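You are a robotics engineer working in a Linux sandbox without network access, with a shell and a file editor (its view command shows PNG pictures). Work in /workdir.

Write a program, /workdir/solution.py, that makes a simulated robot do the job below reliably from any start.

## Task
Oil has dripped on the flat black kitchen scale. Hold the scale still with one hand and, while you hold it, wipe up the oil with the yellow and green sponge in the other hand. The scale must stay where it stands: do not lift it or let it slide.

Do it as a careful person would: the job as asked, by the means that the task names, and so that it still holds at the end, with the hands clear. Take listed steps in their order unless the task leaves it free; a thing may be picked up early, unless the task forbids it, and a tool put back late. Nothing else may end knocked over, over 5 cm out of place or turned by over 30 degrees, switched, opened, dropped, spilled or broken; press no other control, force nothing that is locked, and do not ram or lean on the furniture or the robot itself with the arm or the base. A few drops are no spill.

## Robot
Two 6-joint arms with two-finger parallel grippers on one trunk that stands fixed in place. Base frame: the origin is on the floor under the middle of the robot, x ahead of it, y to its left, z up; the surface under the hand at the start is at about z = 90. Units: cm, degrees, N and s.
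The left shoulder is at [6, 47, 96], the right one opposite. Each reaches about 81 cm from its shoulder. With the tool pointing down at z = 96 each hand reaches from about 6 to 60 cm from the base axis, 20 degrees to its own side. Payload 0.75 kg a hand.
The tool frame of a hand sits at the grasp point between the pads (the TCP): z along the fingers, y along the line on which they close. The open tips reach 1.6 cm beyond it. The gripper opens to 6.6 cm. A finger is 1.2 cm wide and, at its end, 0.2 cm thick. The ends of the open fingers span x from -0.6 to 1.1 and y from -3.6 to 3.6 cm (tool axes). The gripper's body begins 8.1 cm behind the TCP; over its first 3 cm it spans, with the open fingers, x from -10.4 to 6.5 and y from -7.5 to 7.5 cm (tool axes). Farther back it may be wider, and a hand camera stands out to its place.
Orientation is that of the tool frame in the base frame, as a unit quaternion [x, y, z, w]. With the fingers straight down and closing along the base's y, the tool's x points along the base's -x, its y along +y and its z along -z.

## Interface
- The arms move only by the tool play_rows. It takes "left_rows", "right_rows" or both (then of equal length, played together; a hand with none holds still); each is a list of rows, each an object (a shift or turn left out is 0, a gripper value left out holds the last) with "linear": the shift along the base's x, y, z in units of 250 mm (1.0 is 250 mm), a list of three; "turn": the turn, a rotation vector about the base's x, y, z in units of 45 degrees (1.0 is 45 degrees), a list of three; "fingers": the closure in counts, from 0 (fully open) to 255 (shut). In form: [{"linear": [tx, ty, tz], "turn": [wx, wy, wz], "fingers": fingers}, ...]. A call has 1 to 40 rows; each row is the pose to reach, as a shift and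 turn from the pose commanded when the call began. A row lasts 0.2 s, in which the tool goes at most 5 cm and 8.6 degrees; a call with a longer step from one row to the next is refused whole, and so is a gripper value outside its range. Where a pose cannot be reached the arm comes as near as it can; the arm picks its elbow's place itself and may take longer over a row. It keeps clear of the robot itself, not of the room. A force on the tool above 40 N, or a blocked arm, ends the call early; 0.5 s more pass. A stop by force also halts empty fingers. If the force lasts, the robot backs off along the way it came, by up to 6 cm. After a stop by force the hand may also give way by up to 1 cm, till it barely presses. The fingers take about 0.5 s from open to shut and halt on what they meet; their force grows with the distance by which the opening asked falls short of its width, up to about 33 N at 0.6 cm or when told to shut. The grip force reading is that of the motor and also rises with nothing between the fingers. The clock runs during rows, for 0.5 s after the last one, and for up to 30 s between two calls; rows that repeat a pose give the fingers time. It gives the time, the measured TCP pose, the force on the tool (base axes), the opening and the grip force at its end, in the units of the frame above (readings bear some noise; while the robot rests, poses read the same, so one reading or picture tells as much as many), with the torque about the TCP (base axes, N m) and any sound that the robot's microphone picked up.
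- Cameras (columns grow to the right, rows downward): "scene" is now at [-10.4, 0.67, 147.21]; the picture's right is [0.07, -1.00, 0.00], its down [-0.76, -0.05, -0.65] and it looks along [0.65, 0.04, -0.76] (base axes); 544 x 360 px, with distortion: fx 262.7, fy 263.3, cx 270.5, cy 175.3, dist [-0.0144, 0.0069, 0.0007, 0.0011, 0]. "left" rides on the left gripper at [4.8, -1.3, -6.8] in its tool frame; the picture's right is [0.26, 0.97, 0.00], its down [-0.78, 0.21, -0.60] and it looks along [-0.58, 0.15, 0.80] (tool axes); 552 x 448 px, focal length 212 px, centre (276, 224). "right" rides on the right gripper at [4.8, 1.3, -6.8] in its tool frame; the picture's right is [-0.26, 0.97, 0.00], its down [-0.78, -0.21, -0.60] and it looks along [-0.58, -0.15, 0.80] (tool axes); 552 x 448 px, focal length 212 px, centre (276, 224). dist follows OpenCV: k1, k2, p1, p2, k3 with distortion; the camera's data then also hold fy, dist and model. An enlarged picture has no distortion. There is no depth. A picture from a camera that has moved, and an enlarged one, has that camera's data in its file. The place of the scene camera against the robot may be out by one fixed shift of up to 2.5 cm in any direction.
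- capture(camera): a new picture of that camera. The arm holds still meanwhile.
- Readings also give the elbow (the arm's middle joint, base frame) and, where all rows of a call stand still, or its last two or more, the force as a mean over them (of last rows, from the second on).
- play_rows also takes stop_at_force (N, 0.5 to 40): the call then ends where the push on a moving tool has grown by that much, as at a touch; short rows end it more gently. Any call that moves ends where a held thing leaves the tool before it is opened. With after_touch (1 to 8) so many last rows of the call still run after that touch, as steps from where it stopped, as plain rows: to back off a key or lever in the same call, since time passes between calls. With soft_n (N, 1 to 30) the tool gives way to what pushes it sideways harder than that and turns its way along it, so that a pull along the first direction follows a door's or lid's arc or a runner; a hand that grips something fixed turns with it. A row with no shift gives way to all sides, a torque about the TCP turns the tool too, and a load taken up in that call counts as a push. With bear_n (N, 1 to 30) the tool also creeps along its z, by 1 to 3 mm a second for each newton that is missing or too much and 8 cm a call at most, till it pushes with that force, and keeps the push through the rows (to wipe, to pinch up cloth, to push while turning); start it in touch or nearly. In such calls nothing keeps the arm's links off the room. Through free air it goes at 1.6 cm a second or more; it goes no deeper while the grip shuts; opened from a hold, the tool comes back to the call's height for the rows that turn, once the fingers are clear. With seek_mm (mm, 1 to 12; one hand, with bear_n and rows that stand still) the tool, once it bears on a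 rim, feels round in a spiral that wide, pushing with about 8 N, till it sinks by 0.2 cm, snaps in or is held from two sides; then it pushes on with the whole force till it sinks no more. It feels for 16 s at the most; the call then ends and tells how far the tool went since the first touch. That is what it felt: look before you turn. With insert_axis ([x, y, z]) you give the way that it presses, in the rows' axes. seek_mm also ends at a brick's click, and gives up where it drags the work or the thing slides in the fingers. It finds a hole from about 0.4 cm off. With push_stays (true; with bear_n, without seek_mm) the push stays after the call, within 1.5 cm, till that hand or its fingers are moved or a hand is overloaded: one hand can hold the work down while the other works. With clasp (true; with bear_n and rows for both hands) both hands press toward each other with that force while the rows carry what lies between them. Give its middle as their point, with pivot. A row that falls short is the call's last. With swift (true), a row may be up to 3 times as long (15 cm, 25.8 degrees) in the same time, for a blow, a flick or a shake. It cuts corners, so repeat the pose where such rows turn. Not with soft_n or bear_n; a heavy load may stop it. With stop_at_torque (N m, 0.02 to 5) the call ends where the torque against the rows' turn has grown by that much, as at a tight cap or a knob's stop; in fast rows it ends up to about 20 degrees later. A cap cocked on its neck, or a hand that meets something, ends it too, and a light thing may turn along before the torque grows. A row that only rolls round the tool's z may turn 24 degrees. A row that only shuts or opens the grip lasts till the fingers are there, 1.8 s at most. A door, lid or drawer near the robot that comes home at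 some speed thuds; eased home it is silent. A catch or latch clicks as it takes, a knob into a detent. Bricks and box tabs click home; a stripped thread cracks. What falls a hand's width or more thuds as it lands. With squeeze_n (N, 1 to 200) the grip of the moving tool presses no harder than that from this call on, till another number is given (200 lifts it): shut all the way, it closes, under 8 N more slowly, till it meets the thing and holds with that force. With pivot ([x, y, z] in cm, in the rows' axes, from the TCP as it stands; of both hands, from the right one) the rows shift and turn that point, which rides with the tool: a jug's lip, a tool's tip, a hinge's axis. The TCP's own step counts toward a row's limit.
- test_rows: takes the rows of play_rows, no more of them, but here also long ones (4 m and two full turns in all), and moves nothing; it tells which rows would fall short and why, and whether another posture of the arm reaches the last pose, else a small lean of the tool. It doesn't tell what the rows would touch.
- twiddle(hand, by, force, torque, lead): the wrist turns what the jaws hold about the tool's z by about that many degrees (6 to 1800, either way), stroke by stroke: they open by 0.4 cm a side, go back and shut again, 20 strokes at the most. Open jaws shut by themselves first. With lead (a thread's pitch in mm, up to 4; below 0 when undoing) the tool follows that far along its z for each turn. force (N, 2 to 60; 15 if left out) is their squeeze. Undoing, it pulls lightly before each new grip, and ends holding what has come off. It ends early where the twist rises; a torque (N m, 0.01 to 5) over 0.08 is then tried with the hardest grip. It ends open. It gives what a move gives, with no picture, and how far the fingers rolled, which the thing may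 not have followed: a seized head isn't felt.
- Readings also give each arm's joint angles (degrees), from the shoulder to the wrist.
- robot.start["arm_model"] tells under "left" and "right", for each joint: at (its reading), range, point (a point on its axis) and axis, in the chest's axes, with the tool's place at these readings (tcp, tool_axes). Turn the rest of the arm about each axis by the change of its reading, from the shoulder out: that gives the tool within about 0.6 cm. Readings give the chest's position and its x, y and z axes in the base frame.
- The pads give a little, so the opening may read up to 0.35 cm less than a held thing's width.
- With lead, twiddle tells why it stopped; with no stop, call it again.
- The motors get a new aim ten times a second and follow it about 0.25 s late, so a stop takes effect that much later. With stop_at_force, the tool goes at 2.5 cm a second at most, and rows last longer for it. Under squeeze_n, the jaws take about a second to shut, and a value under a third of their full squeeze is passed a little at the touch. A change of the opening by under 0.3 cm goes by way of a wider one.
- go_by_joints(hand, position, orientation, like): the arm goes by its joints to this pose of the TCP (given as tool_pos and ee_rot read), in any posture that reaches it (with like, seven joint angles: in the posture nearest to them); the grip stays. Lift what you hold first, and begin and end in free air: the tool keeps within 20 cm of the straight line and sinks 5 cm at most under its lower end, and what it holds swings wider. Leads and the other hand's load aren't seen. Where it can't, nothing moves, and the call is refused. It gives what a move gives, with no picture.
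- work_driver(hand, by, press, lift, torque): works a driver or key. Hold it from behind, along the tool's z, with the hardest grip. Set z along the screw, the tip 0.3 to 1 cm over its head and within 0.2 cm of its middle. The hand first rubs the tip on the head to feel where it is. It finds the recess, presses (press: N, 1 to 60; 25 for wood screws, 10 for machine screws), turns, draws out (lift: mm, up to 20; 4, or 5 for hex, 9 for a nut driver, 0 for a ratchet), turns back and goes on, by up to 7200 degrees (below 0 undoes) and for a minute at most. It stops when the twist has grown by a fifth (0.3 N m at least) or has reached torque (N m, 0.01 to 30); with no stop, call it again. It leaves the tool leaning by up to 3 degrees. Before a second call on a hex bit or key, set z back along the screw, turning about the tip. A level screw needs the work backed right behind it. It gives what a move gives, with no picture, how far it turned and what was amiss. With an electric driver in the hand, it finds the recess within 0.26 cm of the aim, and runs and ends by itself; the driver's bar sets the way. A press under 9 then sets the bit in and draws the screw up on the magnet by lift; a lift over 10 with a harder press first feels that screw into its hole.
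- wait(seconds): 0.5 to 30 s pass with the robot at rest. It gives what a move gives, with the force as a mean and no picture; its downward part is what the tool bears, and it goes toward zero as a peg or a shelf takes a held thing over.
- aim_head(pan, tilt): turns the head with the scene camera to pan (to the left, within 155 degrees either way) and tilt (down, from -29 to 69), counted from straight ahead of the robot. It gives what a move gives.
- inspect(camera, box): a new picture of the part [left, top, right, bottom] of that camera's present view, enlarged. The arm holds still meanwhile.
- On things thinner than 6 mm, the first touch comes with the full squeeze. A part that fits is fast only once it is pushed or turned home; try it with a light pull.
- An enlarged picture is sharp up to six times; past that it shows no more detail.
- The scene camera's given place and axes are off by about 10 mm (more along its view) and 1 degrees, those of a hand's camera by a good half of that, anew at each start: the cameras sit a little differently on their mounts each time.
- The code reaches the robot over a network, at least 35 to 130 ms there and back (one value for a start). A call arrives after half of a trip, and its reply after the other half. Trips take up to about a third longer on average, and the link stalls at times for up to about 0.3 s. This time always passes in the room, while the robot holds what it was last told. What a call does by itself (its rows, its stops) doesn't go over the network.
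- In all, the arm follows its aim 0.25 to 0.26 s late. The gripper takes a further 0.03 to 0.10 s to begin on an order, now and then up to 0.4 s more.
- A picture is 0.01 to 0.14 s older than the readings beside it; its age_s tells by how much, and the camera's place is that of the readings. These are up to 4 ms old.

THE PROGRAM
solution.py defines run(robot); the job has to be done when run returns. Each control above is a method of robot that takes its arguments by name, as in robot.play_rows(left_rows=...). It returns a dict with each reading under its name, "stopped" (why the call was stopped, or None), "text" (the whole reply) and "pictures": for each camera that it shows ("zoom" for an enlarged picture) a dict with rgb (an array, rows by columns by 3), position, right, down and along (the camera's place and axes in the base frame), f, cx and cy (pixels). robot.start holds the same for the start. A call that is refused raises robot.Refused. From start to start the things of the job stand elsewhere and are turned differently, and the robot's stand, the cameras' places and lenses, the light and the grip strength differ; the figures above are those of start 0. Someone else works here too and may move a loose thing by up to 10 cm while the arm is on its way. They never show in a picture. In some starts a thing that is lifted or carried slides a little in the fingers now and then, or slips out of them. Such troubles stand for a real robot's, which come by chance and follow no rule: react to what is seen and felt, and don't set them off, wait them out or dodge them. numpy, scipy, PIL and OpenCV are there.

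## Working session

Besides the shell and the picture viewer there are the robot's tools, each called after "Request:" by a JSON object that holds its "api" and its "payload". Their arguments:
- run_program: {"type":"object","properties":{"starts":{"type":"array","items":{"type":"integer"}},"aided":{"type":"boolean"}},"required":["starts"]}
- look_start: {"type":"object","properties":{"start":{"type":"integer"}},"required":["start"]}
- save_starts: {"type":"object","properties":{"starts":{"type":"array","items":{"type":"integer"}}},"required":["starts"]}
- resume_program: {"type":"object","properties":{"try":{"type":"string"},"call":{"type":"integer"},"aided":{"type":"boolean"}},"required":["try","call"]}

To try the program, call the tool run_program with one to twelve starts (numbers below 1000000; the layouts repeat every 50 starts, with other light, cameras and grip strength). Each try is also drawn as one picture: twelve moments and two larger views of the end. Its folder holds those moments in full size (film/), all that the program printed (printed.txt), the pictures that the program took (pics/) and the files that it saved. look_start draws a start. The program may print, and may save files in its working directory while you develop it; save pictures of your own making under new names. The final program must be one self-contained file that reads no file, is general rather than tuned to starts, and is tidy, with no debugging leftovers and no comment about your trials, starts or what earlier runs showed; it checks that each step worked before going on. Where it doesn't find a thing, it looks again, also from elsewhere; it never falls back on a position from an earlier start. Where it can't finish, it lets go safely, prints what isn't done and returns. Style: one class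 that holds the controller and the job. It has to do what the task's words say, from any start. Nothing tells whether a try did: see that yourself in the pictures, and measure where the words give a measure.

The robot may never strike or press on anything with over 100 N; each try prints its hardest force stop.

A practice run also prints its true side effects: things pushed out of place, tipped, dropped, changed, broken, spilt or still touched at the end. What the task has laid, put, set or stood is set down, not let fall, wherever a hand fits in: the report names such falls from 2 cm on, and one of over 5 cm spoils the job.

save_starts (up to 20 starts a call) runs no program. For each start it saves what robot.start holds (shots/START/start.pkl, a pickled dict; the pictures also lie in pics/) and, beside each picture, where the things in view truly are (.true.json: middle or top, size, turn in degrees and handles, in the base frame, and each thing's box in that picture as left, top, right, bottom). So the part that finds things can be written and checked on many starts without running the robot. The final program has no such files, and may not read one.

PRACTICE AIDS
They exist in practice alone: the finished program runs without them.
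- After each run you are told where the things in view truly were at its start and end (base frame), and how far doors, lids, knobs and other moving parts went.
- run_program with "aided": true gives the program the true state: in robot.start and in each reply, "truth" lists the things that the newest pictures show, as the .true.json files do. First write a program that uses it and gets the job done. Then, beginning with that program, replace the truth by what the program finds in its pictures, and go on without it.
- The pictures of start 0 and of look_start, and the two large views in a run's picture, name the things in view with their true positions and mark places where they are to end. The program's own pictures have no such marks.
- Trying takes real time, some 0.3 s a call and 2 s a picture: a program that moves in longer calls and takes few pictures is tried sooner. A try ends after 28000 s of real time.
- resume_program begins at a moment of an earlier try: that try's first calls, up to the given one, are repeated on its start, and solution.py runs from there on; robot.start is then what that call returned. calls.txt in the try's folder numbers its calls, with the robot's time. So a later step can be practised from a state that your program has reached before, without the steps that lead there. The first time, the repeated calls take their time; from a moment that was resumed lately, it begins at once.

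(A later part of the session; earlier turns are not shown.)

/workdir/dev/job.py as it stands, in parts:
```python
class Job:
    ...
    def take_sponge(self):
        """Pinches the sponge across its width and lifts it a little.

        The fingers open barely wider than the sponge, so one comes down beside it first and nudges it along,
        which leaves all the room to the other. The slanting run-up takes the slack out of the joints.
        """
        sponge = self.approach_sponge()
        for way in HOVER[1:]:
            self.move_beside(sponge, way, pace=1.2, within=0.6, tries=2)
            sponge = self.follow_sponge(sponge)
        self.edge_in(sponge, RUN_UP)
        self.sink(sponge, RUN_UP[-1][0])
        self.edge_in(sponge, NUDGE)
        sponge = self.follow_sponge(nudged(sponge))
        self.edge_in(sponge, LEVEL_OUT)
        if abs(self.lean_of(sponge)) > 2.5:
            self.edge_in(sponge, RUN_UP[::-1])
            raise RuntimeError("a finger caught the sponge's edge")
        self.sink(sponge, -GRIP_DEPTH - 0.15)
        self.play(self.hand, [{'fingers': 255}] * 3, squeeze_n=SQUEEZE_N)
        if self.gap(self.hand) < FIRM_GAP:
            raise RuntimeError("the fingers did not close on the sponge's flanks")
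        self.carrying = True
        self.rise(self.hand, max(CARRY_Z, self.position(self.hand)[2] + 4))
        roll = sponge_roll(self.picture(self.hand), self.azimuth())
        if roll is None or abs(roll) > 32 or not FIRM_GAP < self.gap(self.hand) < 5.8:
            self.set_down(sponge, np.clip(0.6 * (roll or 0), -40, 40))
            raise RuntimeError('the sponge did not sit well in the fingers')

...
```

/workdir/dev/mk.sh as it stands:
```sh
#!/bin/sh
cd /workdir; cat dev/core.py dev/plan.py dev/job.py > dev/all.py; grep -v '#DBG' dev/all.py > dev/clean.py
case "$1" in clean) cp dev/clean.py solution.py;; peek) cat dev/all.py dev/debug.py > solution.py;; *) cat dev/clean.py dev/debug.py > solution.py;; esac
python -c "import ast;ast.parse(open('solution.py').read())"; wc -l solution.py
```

```bash
cd /workdir; cat dev/plan.py
```

```text
# Planning

def gripper(gap):
    """Points that fill a gripper (tool frame): rail, bracket, camera, wrist and fingers."""
    parts = [block((-3, 2.8), (-7.5, 7.5), (-11.1, -8.1), cell=1.5),
             block((-11.2, -3), (-2.2, 2.2), (-13, -8.8), cell=1.5),
             block((4.2, 6.3), (-2.4, 2.4), (-8.5, -6.4), cell=1.5),
             block((-4, 4), (-4, 4), (-20, -11), cell=3)]
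    for back in np.arange(0, 10, 1.2):
        half_x, half_y = min(1.9, 0.6 + 0.25 * back), gap / 2 + min(3.3, 0.3 + 0.55 * back)
        parts.append(block((-half_x, half_x), (-half_y, half_y), (1.6 - back, 1.6 - back), cell=1.5))
    return np.concatenate(parts)


def stretch(hand, position, rot):
    """Distance from the shoulder to the wrist."""
    return np.linalg.norm(position - WRIST * rot.apply(UP) - SHOULDER[hand])


def reachable(hand, position, rot):
    """The position, drawn level toward the shoulder as far as the arm needs."""
    arm = position - WRIST * rot.apply(UP) - SHOULDER[hand]
    excess = np.hypot(*arm[:2]) - np.sqrt(REACH ** 2 - arm[2] ** 2)
    return position - max(excess, 0) * heading(bearing(arm))


def wrist_bend(hand, position, rot):
    """By how many degrees the fingers point down from the line of the forearm."""
    arm = position - WRIST * rot.apply(UP) - SHOULDER[hand]
    slope = np.arctan2(arm[2], np.hypot(*arm[:2])) - np.arccos(min(np.linalg.norm(arm) / (2 * LINK), 1))
    below = np.sin(slope) * heading(bearing(arm)) - np.cos(slope) * UP
    return np.degrees(np.arcsin(rot.apply(UP) @ below))


def leading_tip(side):
    return np.array([FINGER[1, 0], side * OPENING / 2, FINGERTIP])


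def beside(sponge, height, aside, roll):
    """The hand pose that has its leading fingertip so high above the sponge's top and so far outside its flank.

    The leading finger is the one nearer the shoulder, and the roll lowers it. Higher up the hand stands back,
    so that the camera keeps the sponge in view.
    """
    middle, azimuth, side = sponge['pose'][:3], sponge['pose'][3], sponge['side']
    ahead, left = heading(azimuth), heading(azimuth + 90)
    rot = about(azimuth, -side * roll) * pointing(azimuth, sponge['tilt'])
    back = GRIP_BACK + 0.9 * np.tan(np.radians(sponge['tilt'])) * max(height - 1.3, 0)
    fingertip = middle + side * (SPONGE_SIZE[1] / 2 + aside) * left + height * UP - back * ahead
    return fingertip - rot.apply(leading_tip(side)), rot


def drift(sponge, rot):
    """How far a hand that is tipped at its wrist strays as it turns from where it saw the sponge to this attitude."""
    swing = WRIST * (rot.apply(UP) - sponge['axis'])
    return tipping(sponge['tip']).apply(swing) - swing


def aimed(sponge, position, rot):
    """The pose to ask for, so that the hand truly stands so beside the sponge."""
    asked = tipping(sponge['tip']).inv() * rot
    return position - drift(sponge, asked), asked


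def awkwardness(hand, position, rot, body, obstacles):
    """By how many centimetres a pose lacks room, reach and distance from the things at the back of the worktop."""
    points = position + rot.apply(body)
    room = obstacles.query(points, distance_upper_bound=4.0)[0].min()
    return 2 * max(4 - room, 0) + max(stretch(hand, position, rot) - 56, 0) + max(points[:, 0].max() - BACK_ROW_X, 0)


def least_tilt(hand, position, azimuth, least, most=50):
    """The least lean of a hand at which it reaches a position with a bent elbow."""
    return next((t for t in range(least, most) if stretch(hand, position, pointing(azimuth, t)) < EASY_REACH), most)


def choose_tilt(hand, oil):
    """The lean of the hand that wipes."""
    azimuth = bearing(oil - SHOULDER[hand])
    return least_tilt(hand, oil - 0.7 * heading(azimuth) + 2.5 * UP, azimuth, 32)


def wiping_path(hand, azimuth):
    return turn(azimuth).apply(SWEEP * [1, -SIDE[hand], 1])


def choose_hold(hand, scale, oil, tilt, eye):
    """Spot near the rim (scale frame) and hand orientation that keep clear of the wiping hand and of the view."""
    azimuth = bearing(oil - SHOULDER[OTHER[hand]])
    other = pointing(azimuth, tilt).apply(gripper(3.2))
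    wiper = np.concatenate([turn(azimuth).apply(block((-3, 6), (-3, 3), (0, 3.2))), other + 2 * UP, other + 4.5 * UP])
    sight = [oil + block((-2, 2), (-2, 2), (0, 0), cell=2) + t * (eye - oil) for t in np.arange(0, 0.5, 0.02)]
    obstacles = cKDTree(np.concatenate([wiper + oil + corner for corner in wiping_path(OTHER[hand], azimuth)] + sight))
    body, options = gripper(0), []
    for spot in rim(np.array(SCALE_SIZE) - 3.8, 0.4, 2.0)[:, 0]:
        at = place(scale, spot)
        if np.linalg.norm(spot[:2] - BUTTON_AT) < 5 or SIDE[hand] * (at[1] - oil[1]) < 0:
            continue
        on_display = outside(spot, DISPLAY_SIZE, 0, DISPLAY_AT) < 1.8
        for swing in (60, 45, 30, 15, 5):
            lean = bearing(at - SHOULDER[hand]) - SIDE[hand] * swing
            slant = least_tilt(hand, at - 1.2 * heading(lean) + UP, lean, 40, 53)
            rot = pointing(lean, slant, SIDE[hand] * (190 + slant))
            position = at - FINGERTIP * rot.apply(UP)
            cost = awkwardness(hand, position, rot, body, obstacles) + 5 * max(stretch(hand, position, rot) - REACH, 0)
            options.append((cost + abs(wrap(lean - bearing(scale[:3] - at))) / 60 + 2.5 * on_display, spot, rot))
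    return min(options, key=lambda option: option[0])[1:]


def choose_grasp(hand, pose, tilt, obstacles, liked=None):
    """The sponge as the job knows it: its pose, turned the way the hand leans, that lean and the leading finger."""
    radial = bearing(pose[:3] - SHOULDER[hand])

    def cost(azimuth):
        twist = abs(wrap(azimuth - radial))
        flipped = liked is not None and abs(wrap(azimuth - liked)) > 90
        return (awkwardness(hand, pose[:3], pointing(azimuth, tilt), gripper(OPENING), obstacles)
                + twist / 100 + max(twist - 115, 0) / 2 + 3 * flipped)

    def bend():
        return min(wrist_bend(hand, *beside(sponge, *way)) for way in (RUN_UP[0], (-GRIP_DEPTH, 0, 0)))

    azimuth = min((pose[3], pose[3] + 180), key=cost)
    sponge = {'pose': np.array([*pose[:3], azimuth]), 'tip': np.zeros(2), 'axis': -UP,
              'tilt': tilt, 'side': 1 if wrap(azimuth - radial) > 0 else -1}
    while bend() < 8 < sponge['tilt']:
        sponge['tilt'] -= 1
    return sponge


def too_far(hand, sponge):
    """By how much the sponge has to come nearer, for the arm's reach and the things at the back of the worktop."""
    position, rot = beside(sponge, -GRIP_DEPTH, -1.5, 0)
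    behind = (position + rot.apply(gripper(OPENING)))[:, 0].max() - BACK_ROW_X - 1
    return max(1.4 * behind, stretch(hand, position, rot) - EASY_REACH)


def nudged(sponge):
    """Where the finger's push will have left the sponge, which it also turns a little."""
    shift = np.array([*(-0.7 * heading(sponge['pose'][3] + 90)), 4])
    return {**sponge, 'pose': sponge['pose'] + sponge['side'] * shift}


def laid(sponge, x, y, yaw):
    """The sponge as it would lie elsewhere on the worktop."""
    return {**sponge, 'pose': np.array([x, y, sponge['pose'][2], yaw])}


def resting_place(sponge, scale):
    """The sponge's place, shifted a little away from the worktop's edge, the things at its back and the scale."""
    x, y, z, yaw = sponge['pose']
    x += np.clip(np.clip(x, 28.5, 44) - x, -3, 3)
    border = place(np.array([x, y, z, yaw]), rim(SPONGE_SIZE, SPONGE_CORNER, 1)[:, 0])
    room = outside(turn(-scale[3]).apply(border - scale[:3]), SCALE_SIZE, SCALE_CORNER).min()
    return laid(sponge, x, y + np.sign(y - scale[1]) * np.clip(3.5 - room, 0, 1.5), yaw)


def lies_flat(fit, sponge, height):
    """Whether a fit shows the sponge level and with its top at about a height."""
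    return bool(fit and fit['score'] > 0.65 and np.linalg.norm(fit['tip'] - sponge['tip']) < 8
                and abs(fit['pose'][2] - height) < 1.2)


def in_place(sponge, home):
    """Whether the sponge lies on the worktop about as it lay at first."""
    offset = sponge['pose'] - home['pose']
    return np.linalg.norm(offset[:2]) < 4.5 and offset[2] < 1.5 and abs(wrap(offset[3], 180)) < 27
```

```bash
cd /workdir; sed -i 's/if abs(self.lean_of(sponge)) > 2.5:/if abs(self.lean_of(sponge)) > 1.7:/' dev/job.py; grep -n "LEVEL_OUT =" dev/core.py; dev/mk.sh; cat dev/debug.py; cat dev/sm.py; cat dev/tl.py
```

```text
45:LEVEL_OUT = ((-0.7, -0.2, 11), (-0.9, -0.8, 4), (-1.3, -1.1, 0))
1077 solution.py


import sys, functools
np.set_printoptions(precision=2, suppress=True, linewidth=250)
LOG = open('log.txt', 'w')
def log(*a): print(*a, file=LOG, flush=True)
def who():
    f, names = sys._getframe(2), []
    while f:
        if 'self' in f.f_locals and isinstance(f.f_locals['self'], Job): names.append(f.f_code.co_name)
        f = f.f_back
    return '<'.join([n for n in names if n not in ('play', 'run', 'clean_scale', 'picture', 'look')][:3])
class Spy:
    def __init__(s, r): s.r = r; s.start = r.start; s.Refused = r.Refused; s.n = 0; s.last = None
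    def __getattr__(s, name):
        def call(**kw):
            s.n += 1
            r = getattr(s.r, name)(**kw)
            if name == 'play_rows':
                for h in ('left', 'right'):
                    if h + '_rows' in kw:
                        R = Rot.from_quat(r[h + '_ee_rot']); p = np.array(r[h + '_tool_pos'])
                        log(s.n, f"{r['time']:.1f}", who(), h[0], p, f"st {stretch(h, p, R):.1f}", 'F', r[h + '_contact_force'], 'gap', r[h + '_finger_gap'], r[h + '_grip_force'], 'H' if r.get('left_still pressing with') else '-', r['stopped'] or '', [l for l in r['text'].split('\n') if l and not l.startswith(('left_', 'right_', 'chest', 'head', 'time', 'left joints', 'right joints'))] or '')
            else: log(s.n, name, who(), kw.get('camera', ''))
            if r.get('truth'):
                ts = {t['name']: t for t in (r['truth']['things'] if isinstance(r['truth'], dict) else r['truth'])}
                if 'sponge' in ts:
                    t = ts['sponge']; c = np.array(t['corners']); e = max(c[1] - c[0], c[2] - c[1], key=np.linalg.norm)
                    line = f"sponge {t['centre']} top {t['top_z']} yaw {wrap(bearing(e), 180):.0f}"
                    if line != getattr(s, 'last', None) or False: log('      T', line)
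                    s.__dict__['last'] = line
            return r
        return call
def spy(name, show):
    f = globals()[name]
    def g(*a, **k):
        r = f(*a, **k); log('   ', name, show(r)); return r
    globals()[name] = g
S = lambda f: f and f"{f['pose']} tip {f['tip']} sc {f['score']:.2f} seen 1.00 m {f.get('match', 0):.2f}"
spy('fit_sponge', S); spy('fit_scale', S); spy('find_scale', lambda f: f['match']); spy('calibrate', str); spy('sponge_roll', str); spy('choose_tilt', str); spy('choose_grasp', lambda s: (s['pose'], s['tilt'], s['side'], round(wrap(s['pose'][3] - bearing(s['pose'][:3] - SHOULDER['right'])))))
spy('find_colours', str); spy('find_standing_sponge', str); spy('choose_hold', lambda r: (r[0], bearing(r[1].apply(UP))))
spy('find_oil', lambda ps: [(round(len(p) * .01, 2), p.mean(0)[:2], np.ptp(p, axis=0)[:2]) for p in ps])
_print = print
def print(*a, **k):
    _print(*a, **k)
    if 'file' not in k: _print('>>', *a, file=LOG, flush=True)
def peek(self, at):
    self.picture('right'); m = project(self.scene, at)
    self.robot.inspect(camera='scene', box=[int(m[0] - 50), int(m[1] - 36), int(m[0] + 50), int(m[1] + 30)])
Job.peek = peek
def tip_log(j, sponge):
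    side = sponge['side']; rot = j.rotation('right'); out = []
    for s in (side, -side):
        tip = j.position('right') + drift(sponge, rot) + Rot.from_rotvec([*sponge['tip'], 0], degrees=True).apply(rot.apply(leading_tip(s)))
        out.append(turn(-sponge['pose'][3]).apply(tip - sponge['pose'][:3]) * [1, side, 1] - [0, 3, 0])
    log('      tip', out[0], 'B z', out[1][2].round(2), 'J', j.state['right_joint angles'][4:6])
Job.tip_log = tip_log
_lean = Job.lean_of
def lean_of(self, sponge):
    r = _lean(self, sponge); log('   LEAN', round(r * sponge['side'], 1), 'h', round(self.tip_height(sponge), 1)); return r
Job.lean_of = lean_of
def run(robot):
    Job(Spy(robot)).run()
import sys,glob,re
num=lambda s:[float(x) for x in re.findall(r'-?\d+\.?\d*',s.replace('np.float64',''))]
for d in sorted(glob.glob(f'/workdir/runs/{int(sys.argv[1]):03d}_*')):
    out=d.split('start')[-1]+':'; T=[0]*5; gap=0; prev=''; low=9; z=0; opened=False
    for l in open(d+'/log.txt'):
        if '  T sponge' in l:
            T=num(l)
            if opened: out+=f' ->{T[2]},{T[3]} y{T[4]:.0f}'; opened=False
        m=re.search(r' r \[(.*?)\].* gap (\S+)',l)
        if m:
            g=float(m.group(2)); z=num(m.group(1))[2]
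            if 'wipe_round' in l: low=min(low,g)
            if 'set_down' in l and g>6.4 and gap<6.4: out+=f' | rel c{T[2]} t{T[3]}'; opened=True
            gap=g
        if 'choose_grasp' in l: nf=0; v=num(l); out+=f'\n   G t{v[4]:.0f} tw{v[6]:.0f} y{T[4]:.0f}'
        elif 'fit_sponge' in l:
            v=num(l)
            if 'follow_sponge<take' in prev: nf+=1
            if 'follow_sponge<take' in prev and nf==3: out+=f' nudged sc{v[6]:.2f} dz{v[2]-lastz:.1f} dyaw{(v[3]-lasty+90)%180-90:.0f}'
            if 'set_down' in prev: out+=f' sc{v[6]:.2f} dz{v[2]-lastz:.1f}'
            else: lastz,lasty=v[2],v[3]
        elif 'sponge_roll' in l: out+=f' roll {l.split()[1][:4]} gap {gap} c{T[2]} y{T[4]:.0f}'
        elif 'find_oil' in l:
            out+=' oil'+str([a for a in re.findall(r'\((\d+\.\d+), array',l)]).replace("'",'')+(f' g{low}' if low<9 else ''); low=9
        elif '>> Setback' in l or '>> Not' in l: out+=' !!'+l[12:].strip()
        prev=l
    print(out)
import sys,glob,re
num=lambda s:[float(x) for x in re.findall(r'-?\d+\.?\d*',s.replace('np.float64',''))]
for run in sys.argv[1:]:
  for d in sorted(glob.glob(f'/workdir/runs/{int(run):03d}_*')):
    L=open(d+'/log.txt').read().split('\n'); T=[0]*5; out=d.split('/')[-1]
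    for i,l in enumerate(L):
        nxt=L[i+1] if i+1<len(L) else ''
        if '  T sponge' in l: T=num(l)
        if '  T sponge' in nxt: T=num(nxt)
        t=f'{T[3]-93.2:.1f}'.replace('0.0','.')
        if 'choose_grasp' in l: v=num(l); out+=f'\n  t{v[4]:.0f} s{v[5]:.0f} tw{v[6]:4.0f} '
        elif 'edge_in' in l: out+=f' {t}'
        elif 'LEAN' in l: out+=' ['+l.split('LEAN')[1].strip()+']'
        elif re.search(r'\d sink<take',l): out+=f' s{t}'
        elif re.search(r'\d take_sponge',l): out+=f' G{t} '+re.search(r'gap (\S+)',l).group(1)
        elif 'sponge_roll' in l: out+=' roll '+l.split()[1][:4]
        elif re.search(r'\d let_go',l): out+=f' | open {t}'
        elif re.search(r'\d sink<let_go',l): out+=f' SINK{t}'
        elif 'rise<lift_off' in l: out+=f' {t}'
        elif '>> Setback' in l or '>> Not' in l: out+=' !!'+l[12:70].strip()
    print(out)
```

Request:
{"api": "run_program", "payload": {"starts": [145,153,163,137,116,117,118,119,120,121,122,123], "aided": true}}

```text
start 145: the program ran to its end; ended at 150 s after 102 calls; force stops 0; side effects: none; picture: runs/053_start145/film.png
truly, at the start (base frame, cm): sponge middle [51.6, -15.7, 91.6]; kitchen scale middle [48.3, 4.1, 90.9], turned 100.0 degrees; kitchen scale tare button middle [55.8, 11.0, 91.9], slid to -0.0 (shut 0.0, open 0.2); probe thermometer middle [63.0, -92.1, 90.9], turned -90.0 degrees
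truly, at the end (base frame, cm): sponge middle [48.5, -16.1, 91.6]; kitchen scale middle [48.4, 4.0, 90.9], turned 100.0 degrees; splash goggles middle [61.6, 49.1, 91.9], turned -87.0 degrees; kitchen scale tare button middle [55.9, 11.0, 91.9], slid to -0.0 (shut 0.0, open 0.2); jug of lye solution middle [69.0, 30.0, 97.2], turned 110.0 degrees; cordless stick blender middle [72.5, -38.5, 108.5], turned -90.0 degrees
truly, parts that move: kitchen scale tare button slides from 0 (shut) to 2 (open) mm: -0 at the start, -0 to -0 on the way, -0 at the end
Done: wiping up the oil.
Done: putting the sponge back.
Done: taking the hands away.

start 153: the program ran to its end; ended at 106 s after 79 calls; force stops 0; side effects: none; picture: runs/053_start153/film.png
truly, at the start (base frame, cm): sponge middle [30.5, -15.8, 91.6]; kitchen scale middle [43.0, 0.0, 90.9], turned -90.0 degrees; kitchen scale tare button middle [34.4, -5.5, 91.9], slid to -0.0 (shut 0.0, open 0.2); jug of lye solution middle [64.0, 25.0, 97.2], turned 110.0 degrees; cordless stick blender middle [67.5, -43.5, 108.5], turned -90.0 degrees
truly, at the end (base frame, cm): sponge middle [30.3, -15.3, 91.6]; kitchen scale middle [43.1, -0.1, 90.9], turned -90.0 degrees; splash goggles middle [56.6, 44.1, 91.9], turned -87.0 degrees; cordless stick blender middle [67.5, -43.5, 108.5], turned -90.0 degrees; jug of lye solution middle [64.0, 25.0, 97.2], turned 110.0 degrees; kitchen scale tare button middle [34.5, -5.6, 91.9], slid to -0.0 (shut 0.0, open 0.2); lid middle [68.0, 49.0, 113.3], turned -70.0 degrees; saucepan of soap batter middle [68.5, -36.4, 96.3], turned -90.0 degrees; bottle of olive oil middle [68.0, 49.0, 101.9], turned -70.0 degrees
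truly, parts that move: kitchen scale tare button slides from 0 (shut) to 2 (open) mm: -0 at the start, -0 to -0 on the way, -0 at the end
Done: wiping up the oil.
Done: putting the sponge back.
Done: taking the hands away.

start 163: the program ran to its end; ended at 109 s after 78 calls; force stops 0; side effects: none; picture: runs/053_start163/film.png
truly, at the start (base frame, cm): sponge middle [46.7, -8.6, 91.6]; kitchen scale middle [43.9, 10.1, 90.9], turned 2.0 degrees; kitchen scale tare button middle [49.7, 1.7, 91.9], slid to -0.0 (shut 0.0, open 0.2); probe thermometer middle [58.0, -87.1, 90.9], turned -90.0 degrees; jug of lye solution middle [64.0, 35.0, 97.2], turned 110.0 degrees; spatula with a wooden handle middle [73.5, -68.5, 90.6], turned -178.0 degrees
truly, at the end (base frame, cm): sponge middle [44.5, -9.9, 91.6]; kitchen scale middle [44.0, 10.1, 90.9], turned 2.0 degrees; splash goggles middle [56.6, 54.1, 91.9], turned -87.0 degrees; jug of lye solution middle [64.0, 35.0, 97.2], turned 110.0 degrees; cordless stick blender middle [67.5, -33.5, 108.5], turned -90.0 degrees; kitchen scale tare button middle [49.7, 1.6, 91.9], slid to -0.0 (shut 0.0, open 0.2); saucepan of soap batter middle [68.5, -26.5, 96.3], turned -90.0 degrees
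truly, parts that move: kitchen scale tare button slides from 0 (shut) to 2 (open) mm: -0 at the start, -0 to -0 on the way, -0 at the end
Done: wiping up the oil.
Done: putting the sponge back.
Done: taking the hands away.

start 137: the program ran to its end; ended at 112 s after 82 calls; force stops 0; side effects: none; picture: runs/053_start137/film.png
truly, at the start (base frame, cm): sponge middle [40.6, -19.5, 91.6]; kitchen scale middle [41.3, 5.6, 90.9], turned 18.0 degrees; kitchen scale tare button middle [49.2, -0.9, 91.9], slid to -0.0 (shut 0.0, open 0.2); cordless stick blender middle [67.5, -38.5, 108.5], turned -90.0 degrees; jug of lye solution middle [64.0, 30.0, 97.2], turned 110.0 degrees; saucepan of soap batter middle [68.5, -31.4, 96.3], turned -90.0 degrees
truly, at the end (base frame, cm): sponge middle [40.5, -19.5, 91.6]; kitchen scale middle [41.3, 5.6, 90.9], turned 18.0 degrees; splash goggles middle [56.6, 49.1, 91.9], turned -87.0 degrees; jug of lye solution middle [64.0, 30.0, 97.2], turned 110.0 degrees; cordless stick blender middle [67.5, -38.5, 108.5], turned -90.0 degrees; kitchen scale tare button middle [49.2, -0.9, 91.9], slid to -0.0 (shut 0.0, open 0.2); lid middle [68.0, 54.0, 113.3], turned -70.0 degrees; saucepan of soap batter middle [68.5, -31.4, 96.3], turned -90.0 degrees
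truly, parts that move: kitchen scale tare button slides from 0 (shut) to 2 (open) mm: -0 at the start, -0 to -0 on the way, -0 at the end; induction plate heat dial turns from 210 (shut) to 0 (open) degrees: 210 at the start, 210 to 210 on the way, 210 at the end
Done: wiping up the oil.
Done: putting the sponge back.
Done: taking the hands away.

start 116: the program ran to its end; ended at 119 s after 83 calls; force stops 0; side effects: none; picture: runs/053_start116/film.png
truly, at the start (base frame, cm): sponge middle [45.8, -24.6, 91.6]; kitchen scale middle [43.1, -1.0, 90.9], turned -150.0 degrees; kitchen scale tare button middle [34.0, 3.7, 91.9], slid to -0.0 (shut 0.0, open 0.2); cordless stick blender middle [67.5, -43.5, 108.5], turned -90.0 degrees; saucepan of soap batter middle [68.5, -36.4, 96.3], turned -90.0 degrees; jug of lye solution middle [64.0, 25.0, 97.2], turned 110.0 degrees
truly, at the end (base frame, cm): sponge middle [44.4, -24.5, 91.6]; kitchen scale middle [43.1, -1.1, 90.9], turned -150.0 degrees; splash goggles middle [56.6, 44.1, 91.9], turned -87.0 degrees; kitchen scale tare button middle [34.1, 3.7, 91.9], slid to -0.0 (shut 0.0, open 0.2); cordless stick blender middle [67.5, -43.5, 108.5], turned -90.0 degrees; jug of lye solution middle [64.0, 25.0, 97.2], turned 110.0 degrees; lid middle [68.0, 49.0, 113.3], turned -70.0 degrees; bottle of olive oil middle [68.0, 49.0, 101.9], turned -70.0 degrees
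truly, parts that move: kitchen scale tare button slides from 0 (shut) to 2 (open) mm: -0 at the start, -0 to -0 on the way, -0 at the end; induction plate heat dial turns from 210 (shut) to 0 (open) degrees: 210 at the start, 210 to 210 on the way, 210 at the end
Done: wiping up the oil.
Done: putting the sponge back.
Done: taking the hands away.

start 117: the program ran to its end; ended at 113 s after 80 calls; force stops 0; side effects: none; picture: runs/053_start117/film.png
truly, at the start (base frame, cm): sponge middle [39.9, -27.4, 91.6]; kitchen scale middle [44.2, 5.0, 90.9], turned 65.0 degrees; kitchen scale tare button middle [54.3, 6.4, 91.9], slid to -0.0 (shut 0.0, open 0.2); cordless stick blender middle [67.5, -38.5, 108.5], turned -90.0 degrees; saucepan of soap batter middle [68.5, -31.4, 96.3], turned -90.0 degrees; jug of lye solution middle [64.0, 30.0, 97.2], turned 110.0 degrees
truly, at the end (base frame, cm): sponge middle [39.8, -27.2, 91.6]; kitchen scale middle [44.3, 5.0, 90.9], turned 65.0 degrees; splash goggles middle [56.6, 49.1, 91.9], turned -87.0 degrees; jug of lye solution middle [64.0, 30.0, 97.2], turned 110.0 degrees; cordless stick blender middle [67.5, -38.5, 108.5], turned -90.0 degrees; kitchen scale tare button middle [54.4, 6.4, 91.9], slid to -0.0 (shut 0.0, open 0.2); saucepan of soap batter middle [68.5, -31.4, 96.3], turned -90.0 degrees
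truly, parts that move: kitchen scale tare button slides from 0 (shut) to 2 (open) mm: -0 at the start, -0 to -0 on the way, -0 at the end
Done: wiping up the oil.
Done: putting the sponge back.
Done: taking the hands away.

start 118: the program ran to its end; ended at 108 s after 78 calls; force stops 0; side effects: none; picture: runs/053_start118/film.png
truly, at the start (base frame, cm): sponge middle [30.8, -23.0, 91.6]; kitchen scale middle [42.9, 1.3, 90.9], turned -9.0 degrees; kitchen scale tare button middle [47.1, -8.0, 91.9], slid to -0.0 (shut 0.0, open 0.2); jug of lye solution middle [64.0, 25.0, 97.2], turned 110.0 degrees
truly, at the end (base frame, cm): sponge middle [31.9, -23.2, 91.6]; kitchen scale middle [42.9, 1.2, 90.9], turned -9.0 degrees; splash goggles middle [56.6, 44.1, 91.9], turned -87.0 degrees; cordless stick blender middle [67.5, -43.5, 108.5], turned -90.0 degrees; jug of lye solution middle [64.0, 25.0, 97.2], turned 110.0 degrees; kitchen scale tare button middle [47.1, -8.1, 91.9], slid to -0.0 (shut 0.0, open 0.2); lid middle [68.0, 49.0, 113.3], turned -70.0 degrees; bottle of olive oil middle [68.0, 49.0, 101.9], turned -70.0 degrees; saucepan of soap batter middle [68.5, -36.5, 96.3], turned -90.0 degrees
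truly, parts that move: kitchen scale tare button slides from 0 (shut) to 2 (open) mm: -0 at the start, -0 to -0 on the way, -0 at the end
Done: wiping up the oil.
Done: putting the sponge back.
Done: taking the hands away.

start 119: the program ran to its end; ended at 114 s after 80 calls; force stops 0; side effects: none; picture: runs/053_start119/film.png
truly, at the start (base frame, cm): sponge middle [27.7, -19.4, 91.6]; kitchen scale middle [41.9, 4.0, 90.9], turned 104.0 degrees; kitchen scale tare button middle [48.9, 11.4, 91.9], slid to -0.0 (shut 0.0, open 0.2); jug of lye solution middle [64.0, 30.0, 97.2], turned 110.0 degrees
truly, at the end (base frame, cm): sponge middle [28.0, -18.4, 91.6]; kitchen scale middle [42.0, 3.9, 90.9], turned 104.0 degrees; kitchen scale tare button middle [48.9, 11.4, 91.9], slid to -0.0 (shut 0.0, open 0.2); splash goggles middle [56.6, 49.1, 91.9], turned -87.0 degrees; jug of lye solution middle [64.0, 30.0, 97.2], turned 110.0 degrees; cordless stick blender middle [67.5, -38.5, 108.5], turned -90.0 degrees; saucepan of soap batter middle [68.5, -31.5, 96.3], turned -90.0 degrees
truly, parts that move: kitchen scale tare button slides from 0 (shut) to 2 (open) mm: -0 at the start, -0 to -0 on the way, -0 at the end
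Done: wiping up the oil.
Done: putting the sponge back.
Done: taking the hands away.

start 120: the program ran to its end; ended at 176 s after 129 calls; force stops 0; side effects: none; picture: runs/053_start120/film.png
truly, at the start (base frame, cm): sponge middle [34.0, -26.9, 91.6]; kitchen scale middle [43.9, 5.6, 90.9], turned 71.0 degrees; kitchen scale tare button middle [53.8, 8.0, 91.9], slid to -0.0 (shut 0.0, open 0.2); cordless stick blender middle [67.5, -38.5, 108.5], turned -90.0 degrees; jug of lye solution middle [64.0, 30.0, 97.2], turned 110.0 degrees; saucepan of soap batter middle [68.5, -31.5, 96.3], turned -90.0 degrees
truly, at the end (base frame, cm): sponge middle [34.0, -26.7, 91.6]; kitchen scale middle [43.9, 5.6, 90.9], turned 71.0 degrees; splash goggles middle [56.6, 49.1, 91.9], turned -87.0 degrees; jug of lye solution middle [64.0, 30.0, 97.2], turned 110.0 degrees; cordless stick blender middle [67.5, -38.5, 108.5], turned -90.0 degrees; kitchen scale tare button middle [53.8, 8.0, 91.9], slid to -0.0 (shut 0.0, open 0.2); saucepan of soap batter middle [68.5, -31.5, 96.3], turned -90.0 degrees
truly, parts that move: kitchen scale tare button slides from 0 (shut) to 2 (open) mm: -0 at the start, -0 to -0 on the way, -0 at the end
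Setback: the left fingers did not come to rest on the scale.
Setback: the left fingers did not come to rest on the scale.
Setback: the left fingers did not come to rest on the scale.
Done: wiping up the oil.
Done: putting the sponge back.
Done: taking the hands away.

start 121: the program ran to its end; ended at 113 s after 81 calls; force stops 0; side effects: none; picture: runs/053_start121/film.png
truly, at the start (base frame, cm): sponge middle [40.1, -33.3, 91.6]; kitchen scale middle [44.0, -1.1, 90.9], turned -84.0 degrees; kitchen scale tare button middle [36.0, -7.4, 91.9], slid to -0.0 (shut 0.0, open 0.2); jug of lye solution middle [64.0, 25.0, 97.2], turned 110.0 degrees; cordless stick blender middle [67.5, -43.5, 108.5], turned -90.0 degrees
truly, at the end (base frame, cm): sponge middle [40.5, -32.9, 91.6]; kitchen scale middle [44.1, -1.2, 90.9], turned -84.0 degrees; splash goggles middle [56.6, 44.1, 91.9], turned -87.0 degrees; kitchen scale tare button middle [36.1, -7.5, 91.9], slid to -0.0 (shut 0.0, open 0.2); cordless stick blender middle [67.5, -43.5, 108.5], turned -90.0 degrees; jug of lye solution middle [64.0, 25.0, 97.2], turned 110.0 degrees; lid middle [68.0, 49.0, 113.3], turned -70.0 degrees; saucepan of soap batter middle [68.5, -36.5, 96.3], turned -90.0 degrees; bottle of olive oil middle [68.0, 49.0, 101.9], turned -70.0 degrees
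truly, parts that move: kitchen scale tare button slides from 0 (shut) to 2 (open) mm: -0 at the start, -0 to -0 on the way, -0 at the end
Done: wiping up the oil.
Done: putting the sponge back.
Done: taking the hands away.

start 122: the program ran to its end; ended at 106 s after 77 calls; force stops 0; side effects: none; picture: runs/053_start122/film.png
truly, at the start (base frame, cm): sponge middle [27.2, -9.2, 91.6]; kitchen scale middle [42.0, 9.3, 90.9], turned -106.0 degrees; kitchen scale tare button middle [32.2, 6.3, 91.9], slid to -0.0 (shut 0.0, open 0.2); jug of lye solution middle [64.0, 35.0, 97.2], turned 110.0 degrees
truly, at the end (base frame, cm): sponge middle [28.7, -9.0, 91.6]; kitchen scale middle [42.1, 9.2, 90.9], turned -106.0 degrees; kitchen scale tare button middle [32.3, 6.3, 91.9], slid to -0.0 (shut 0.0, open 0.2); splash goggles middle [56.6, 54.1, 91.9], turned -87.0 degrees; jug of lye solution middle [64.0, 35.0, 97.2], turned 110.0 degrees; cordless stick blender middle [67.5, -33.5, 108.5], turned -90.0 degrees
truly, parts that move: kitchen scale tare button slides from 0 (shut) to 2 (open) mm: -0 at the start, -0 to -0 on the way, -0 at the end
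Done: wiping up the oil.
Done: putting the sponge back.
Done: taking the hands away.

start 123: the program ran to its end; ended at 119 s after 86 calls; force stops 0; side effects: none; picture: runs/053_start123/film.png
truly, at the start (base frame, cm): sponge middle [42.4, -19.8, 91.6]; kitchen scale middle [49.1, 10.5, 90.9], turned 60.0 degrees; kitchen scale tare button middle [59.3, 11.0, 91.9], slid to -0.0 (shut 0.0, open 0.2); probe thermometer middle [63.0, -87.1, 90.9], turned -90.0 degrees
truly, at the end (base frame, cm): sponge middle [42.5, -20.2, 91.6]; kitchen scale middle [49.2, 10.4, 90.9], turned 60.0 degrees; splash goggles middle [61.6, 54.1, 91.9], turned -87.0 degrees; kitchen scale tare button middle [59.4, 10.9, 91.9], slid to -0.0 (shut 0.0, open 0.2); jug of lye solution middle [69.0, 35.0, 97.2], turned 110.0 degrees; cordless stick blender middle [72.5, -33.5, 108.5], turned -90.0 degrees
truly, parts that move: kitchen scale tare button slides from 0 (shut) to 2 (open) mm: -0 at the start, -0 to -0 on the way, -0 at the end
Done: wiping up the oil.
Done: putting the sponge back.
Done: taking the hands away.
```

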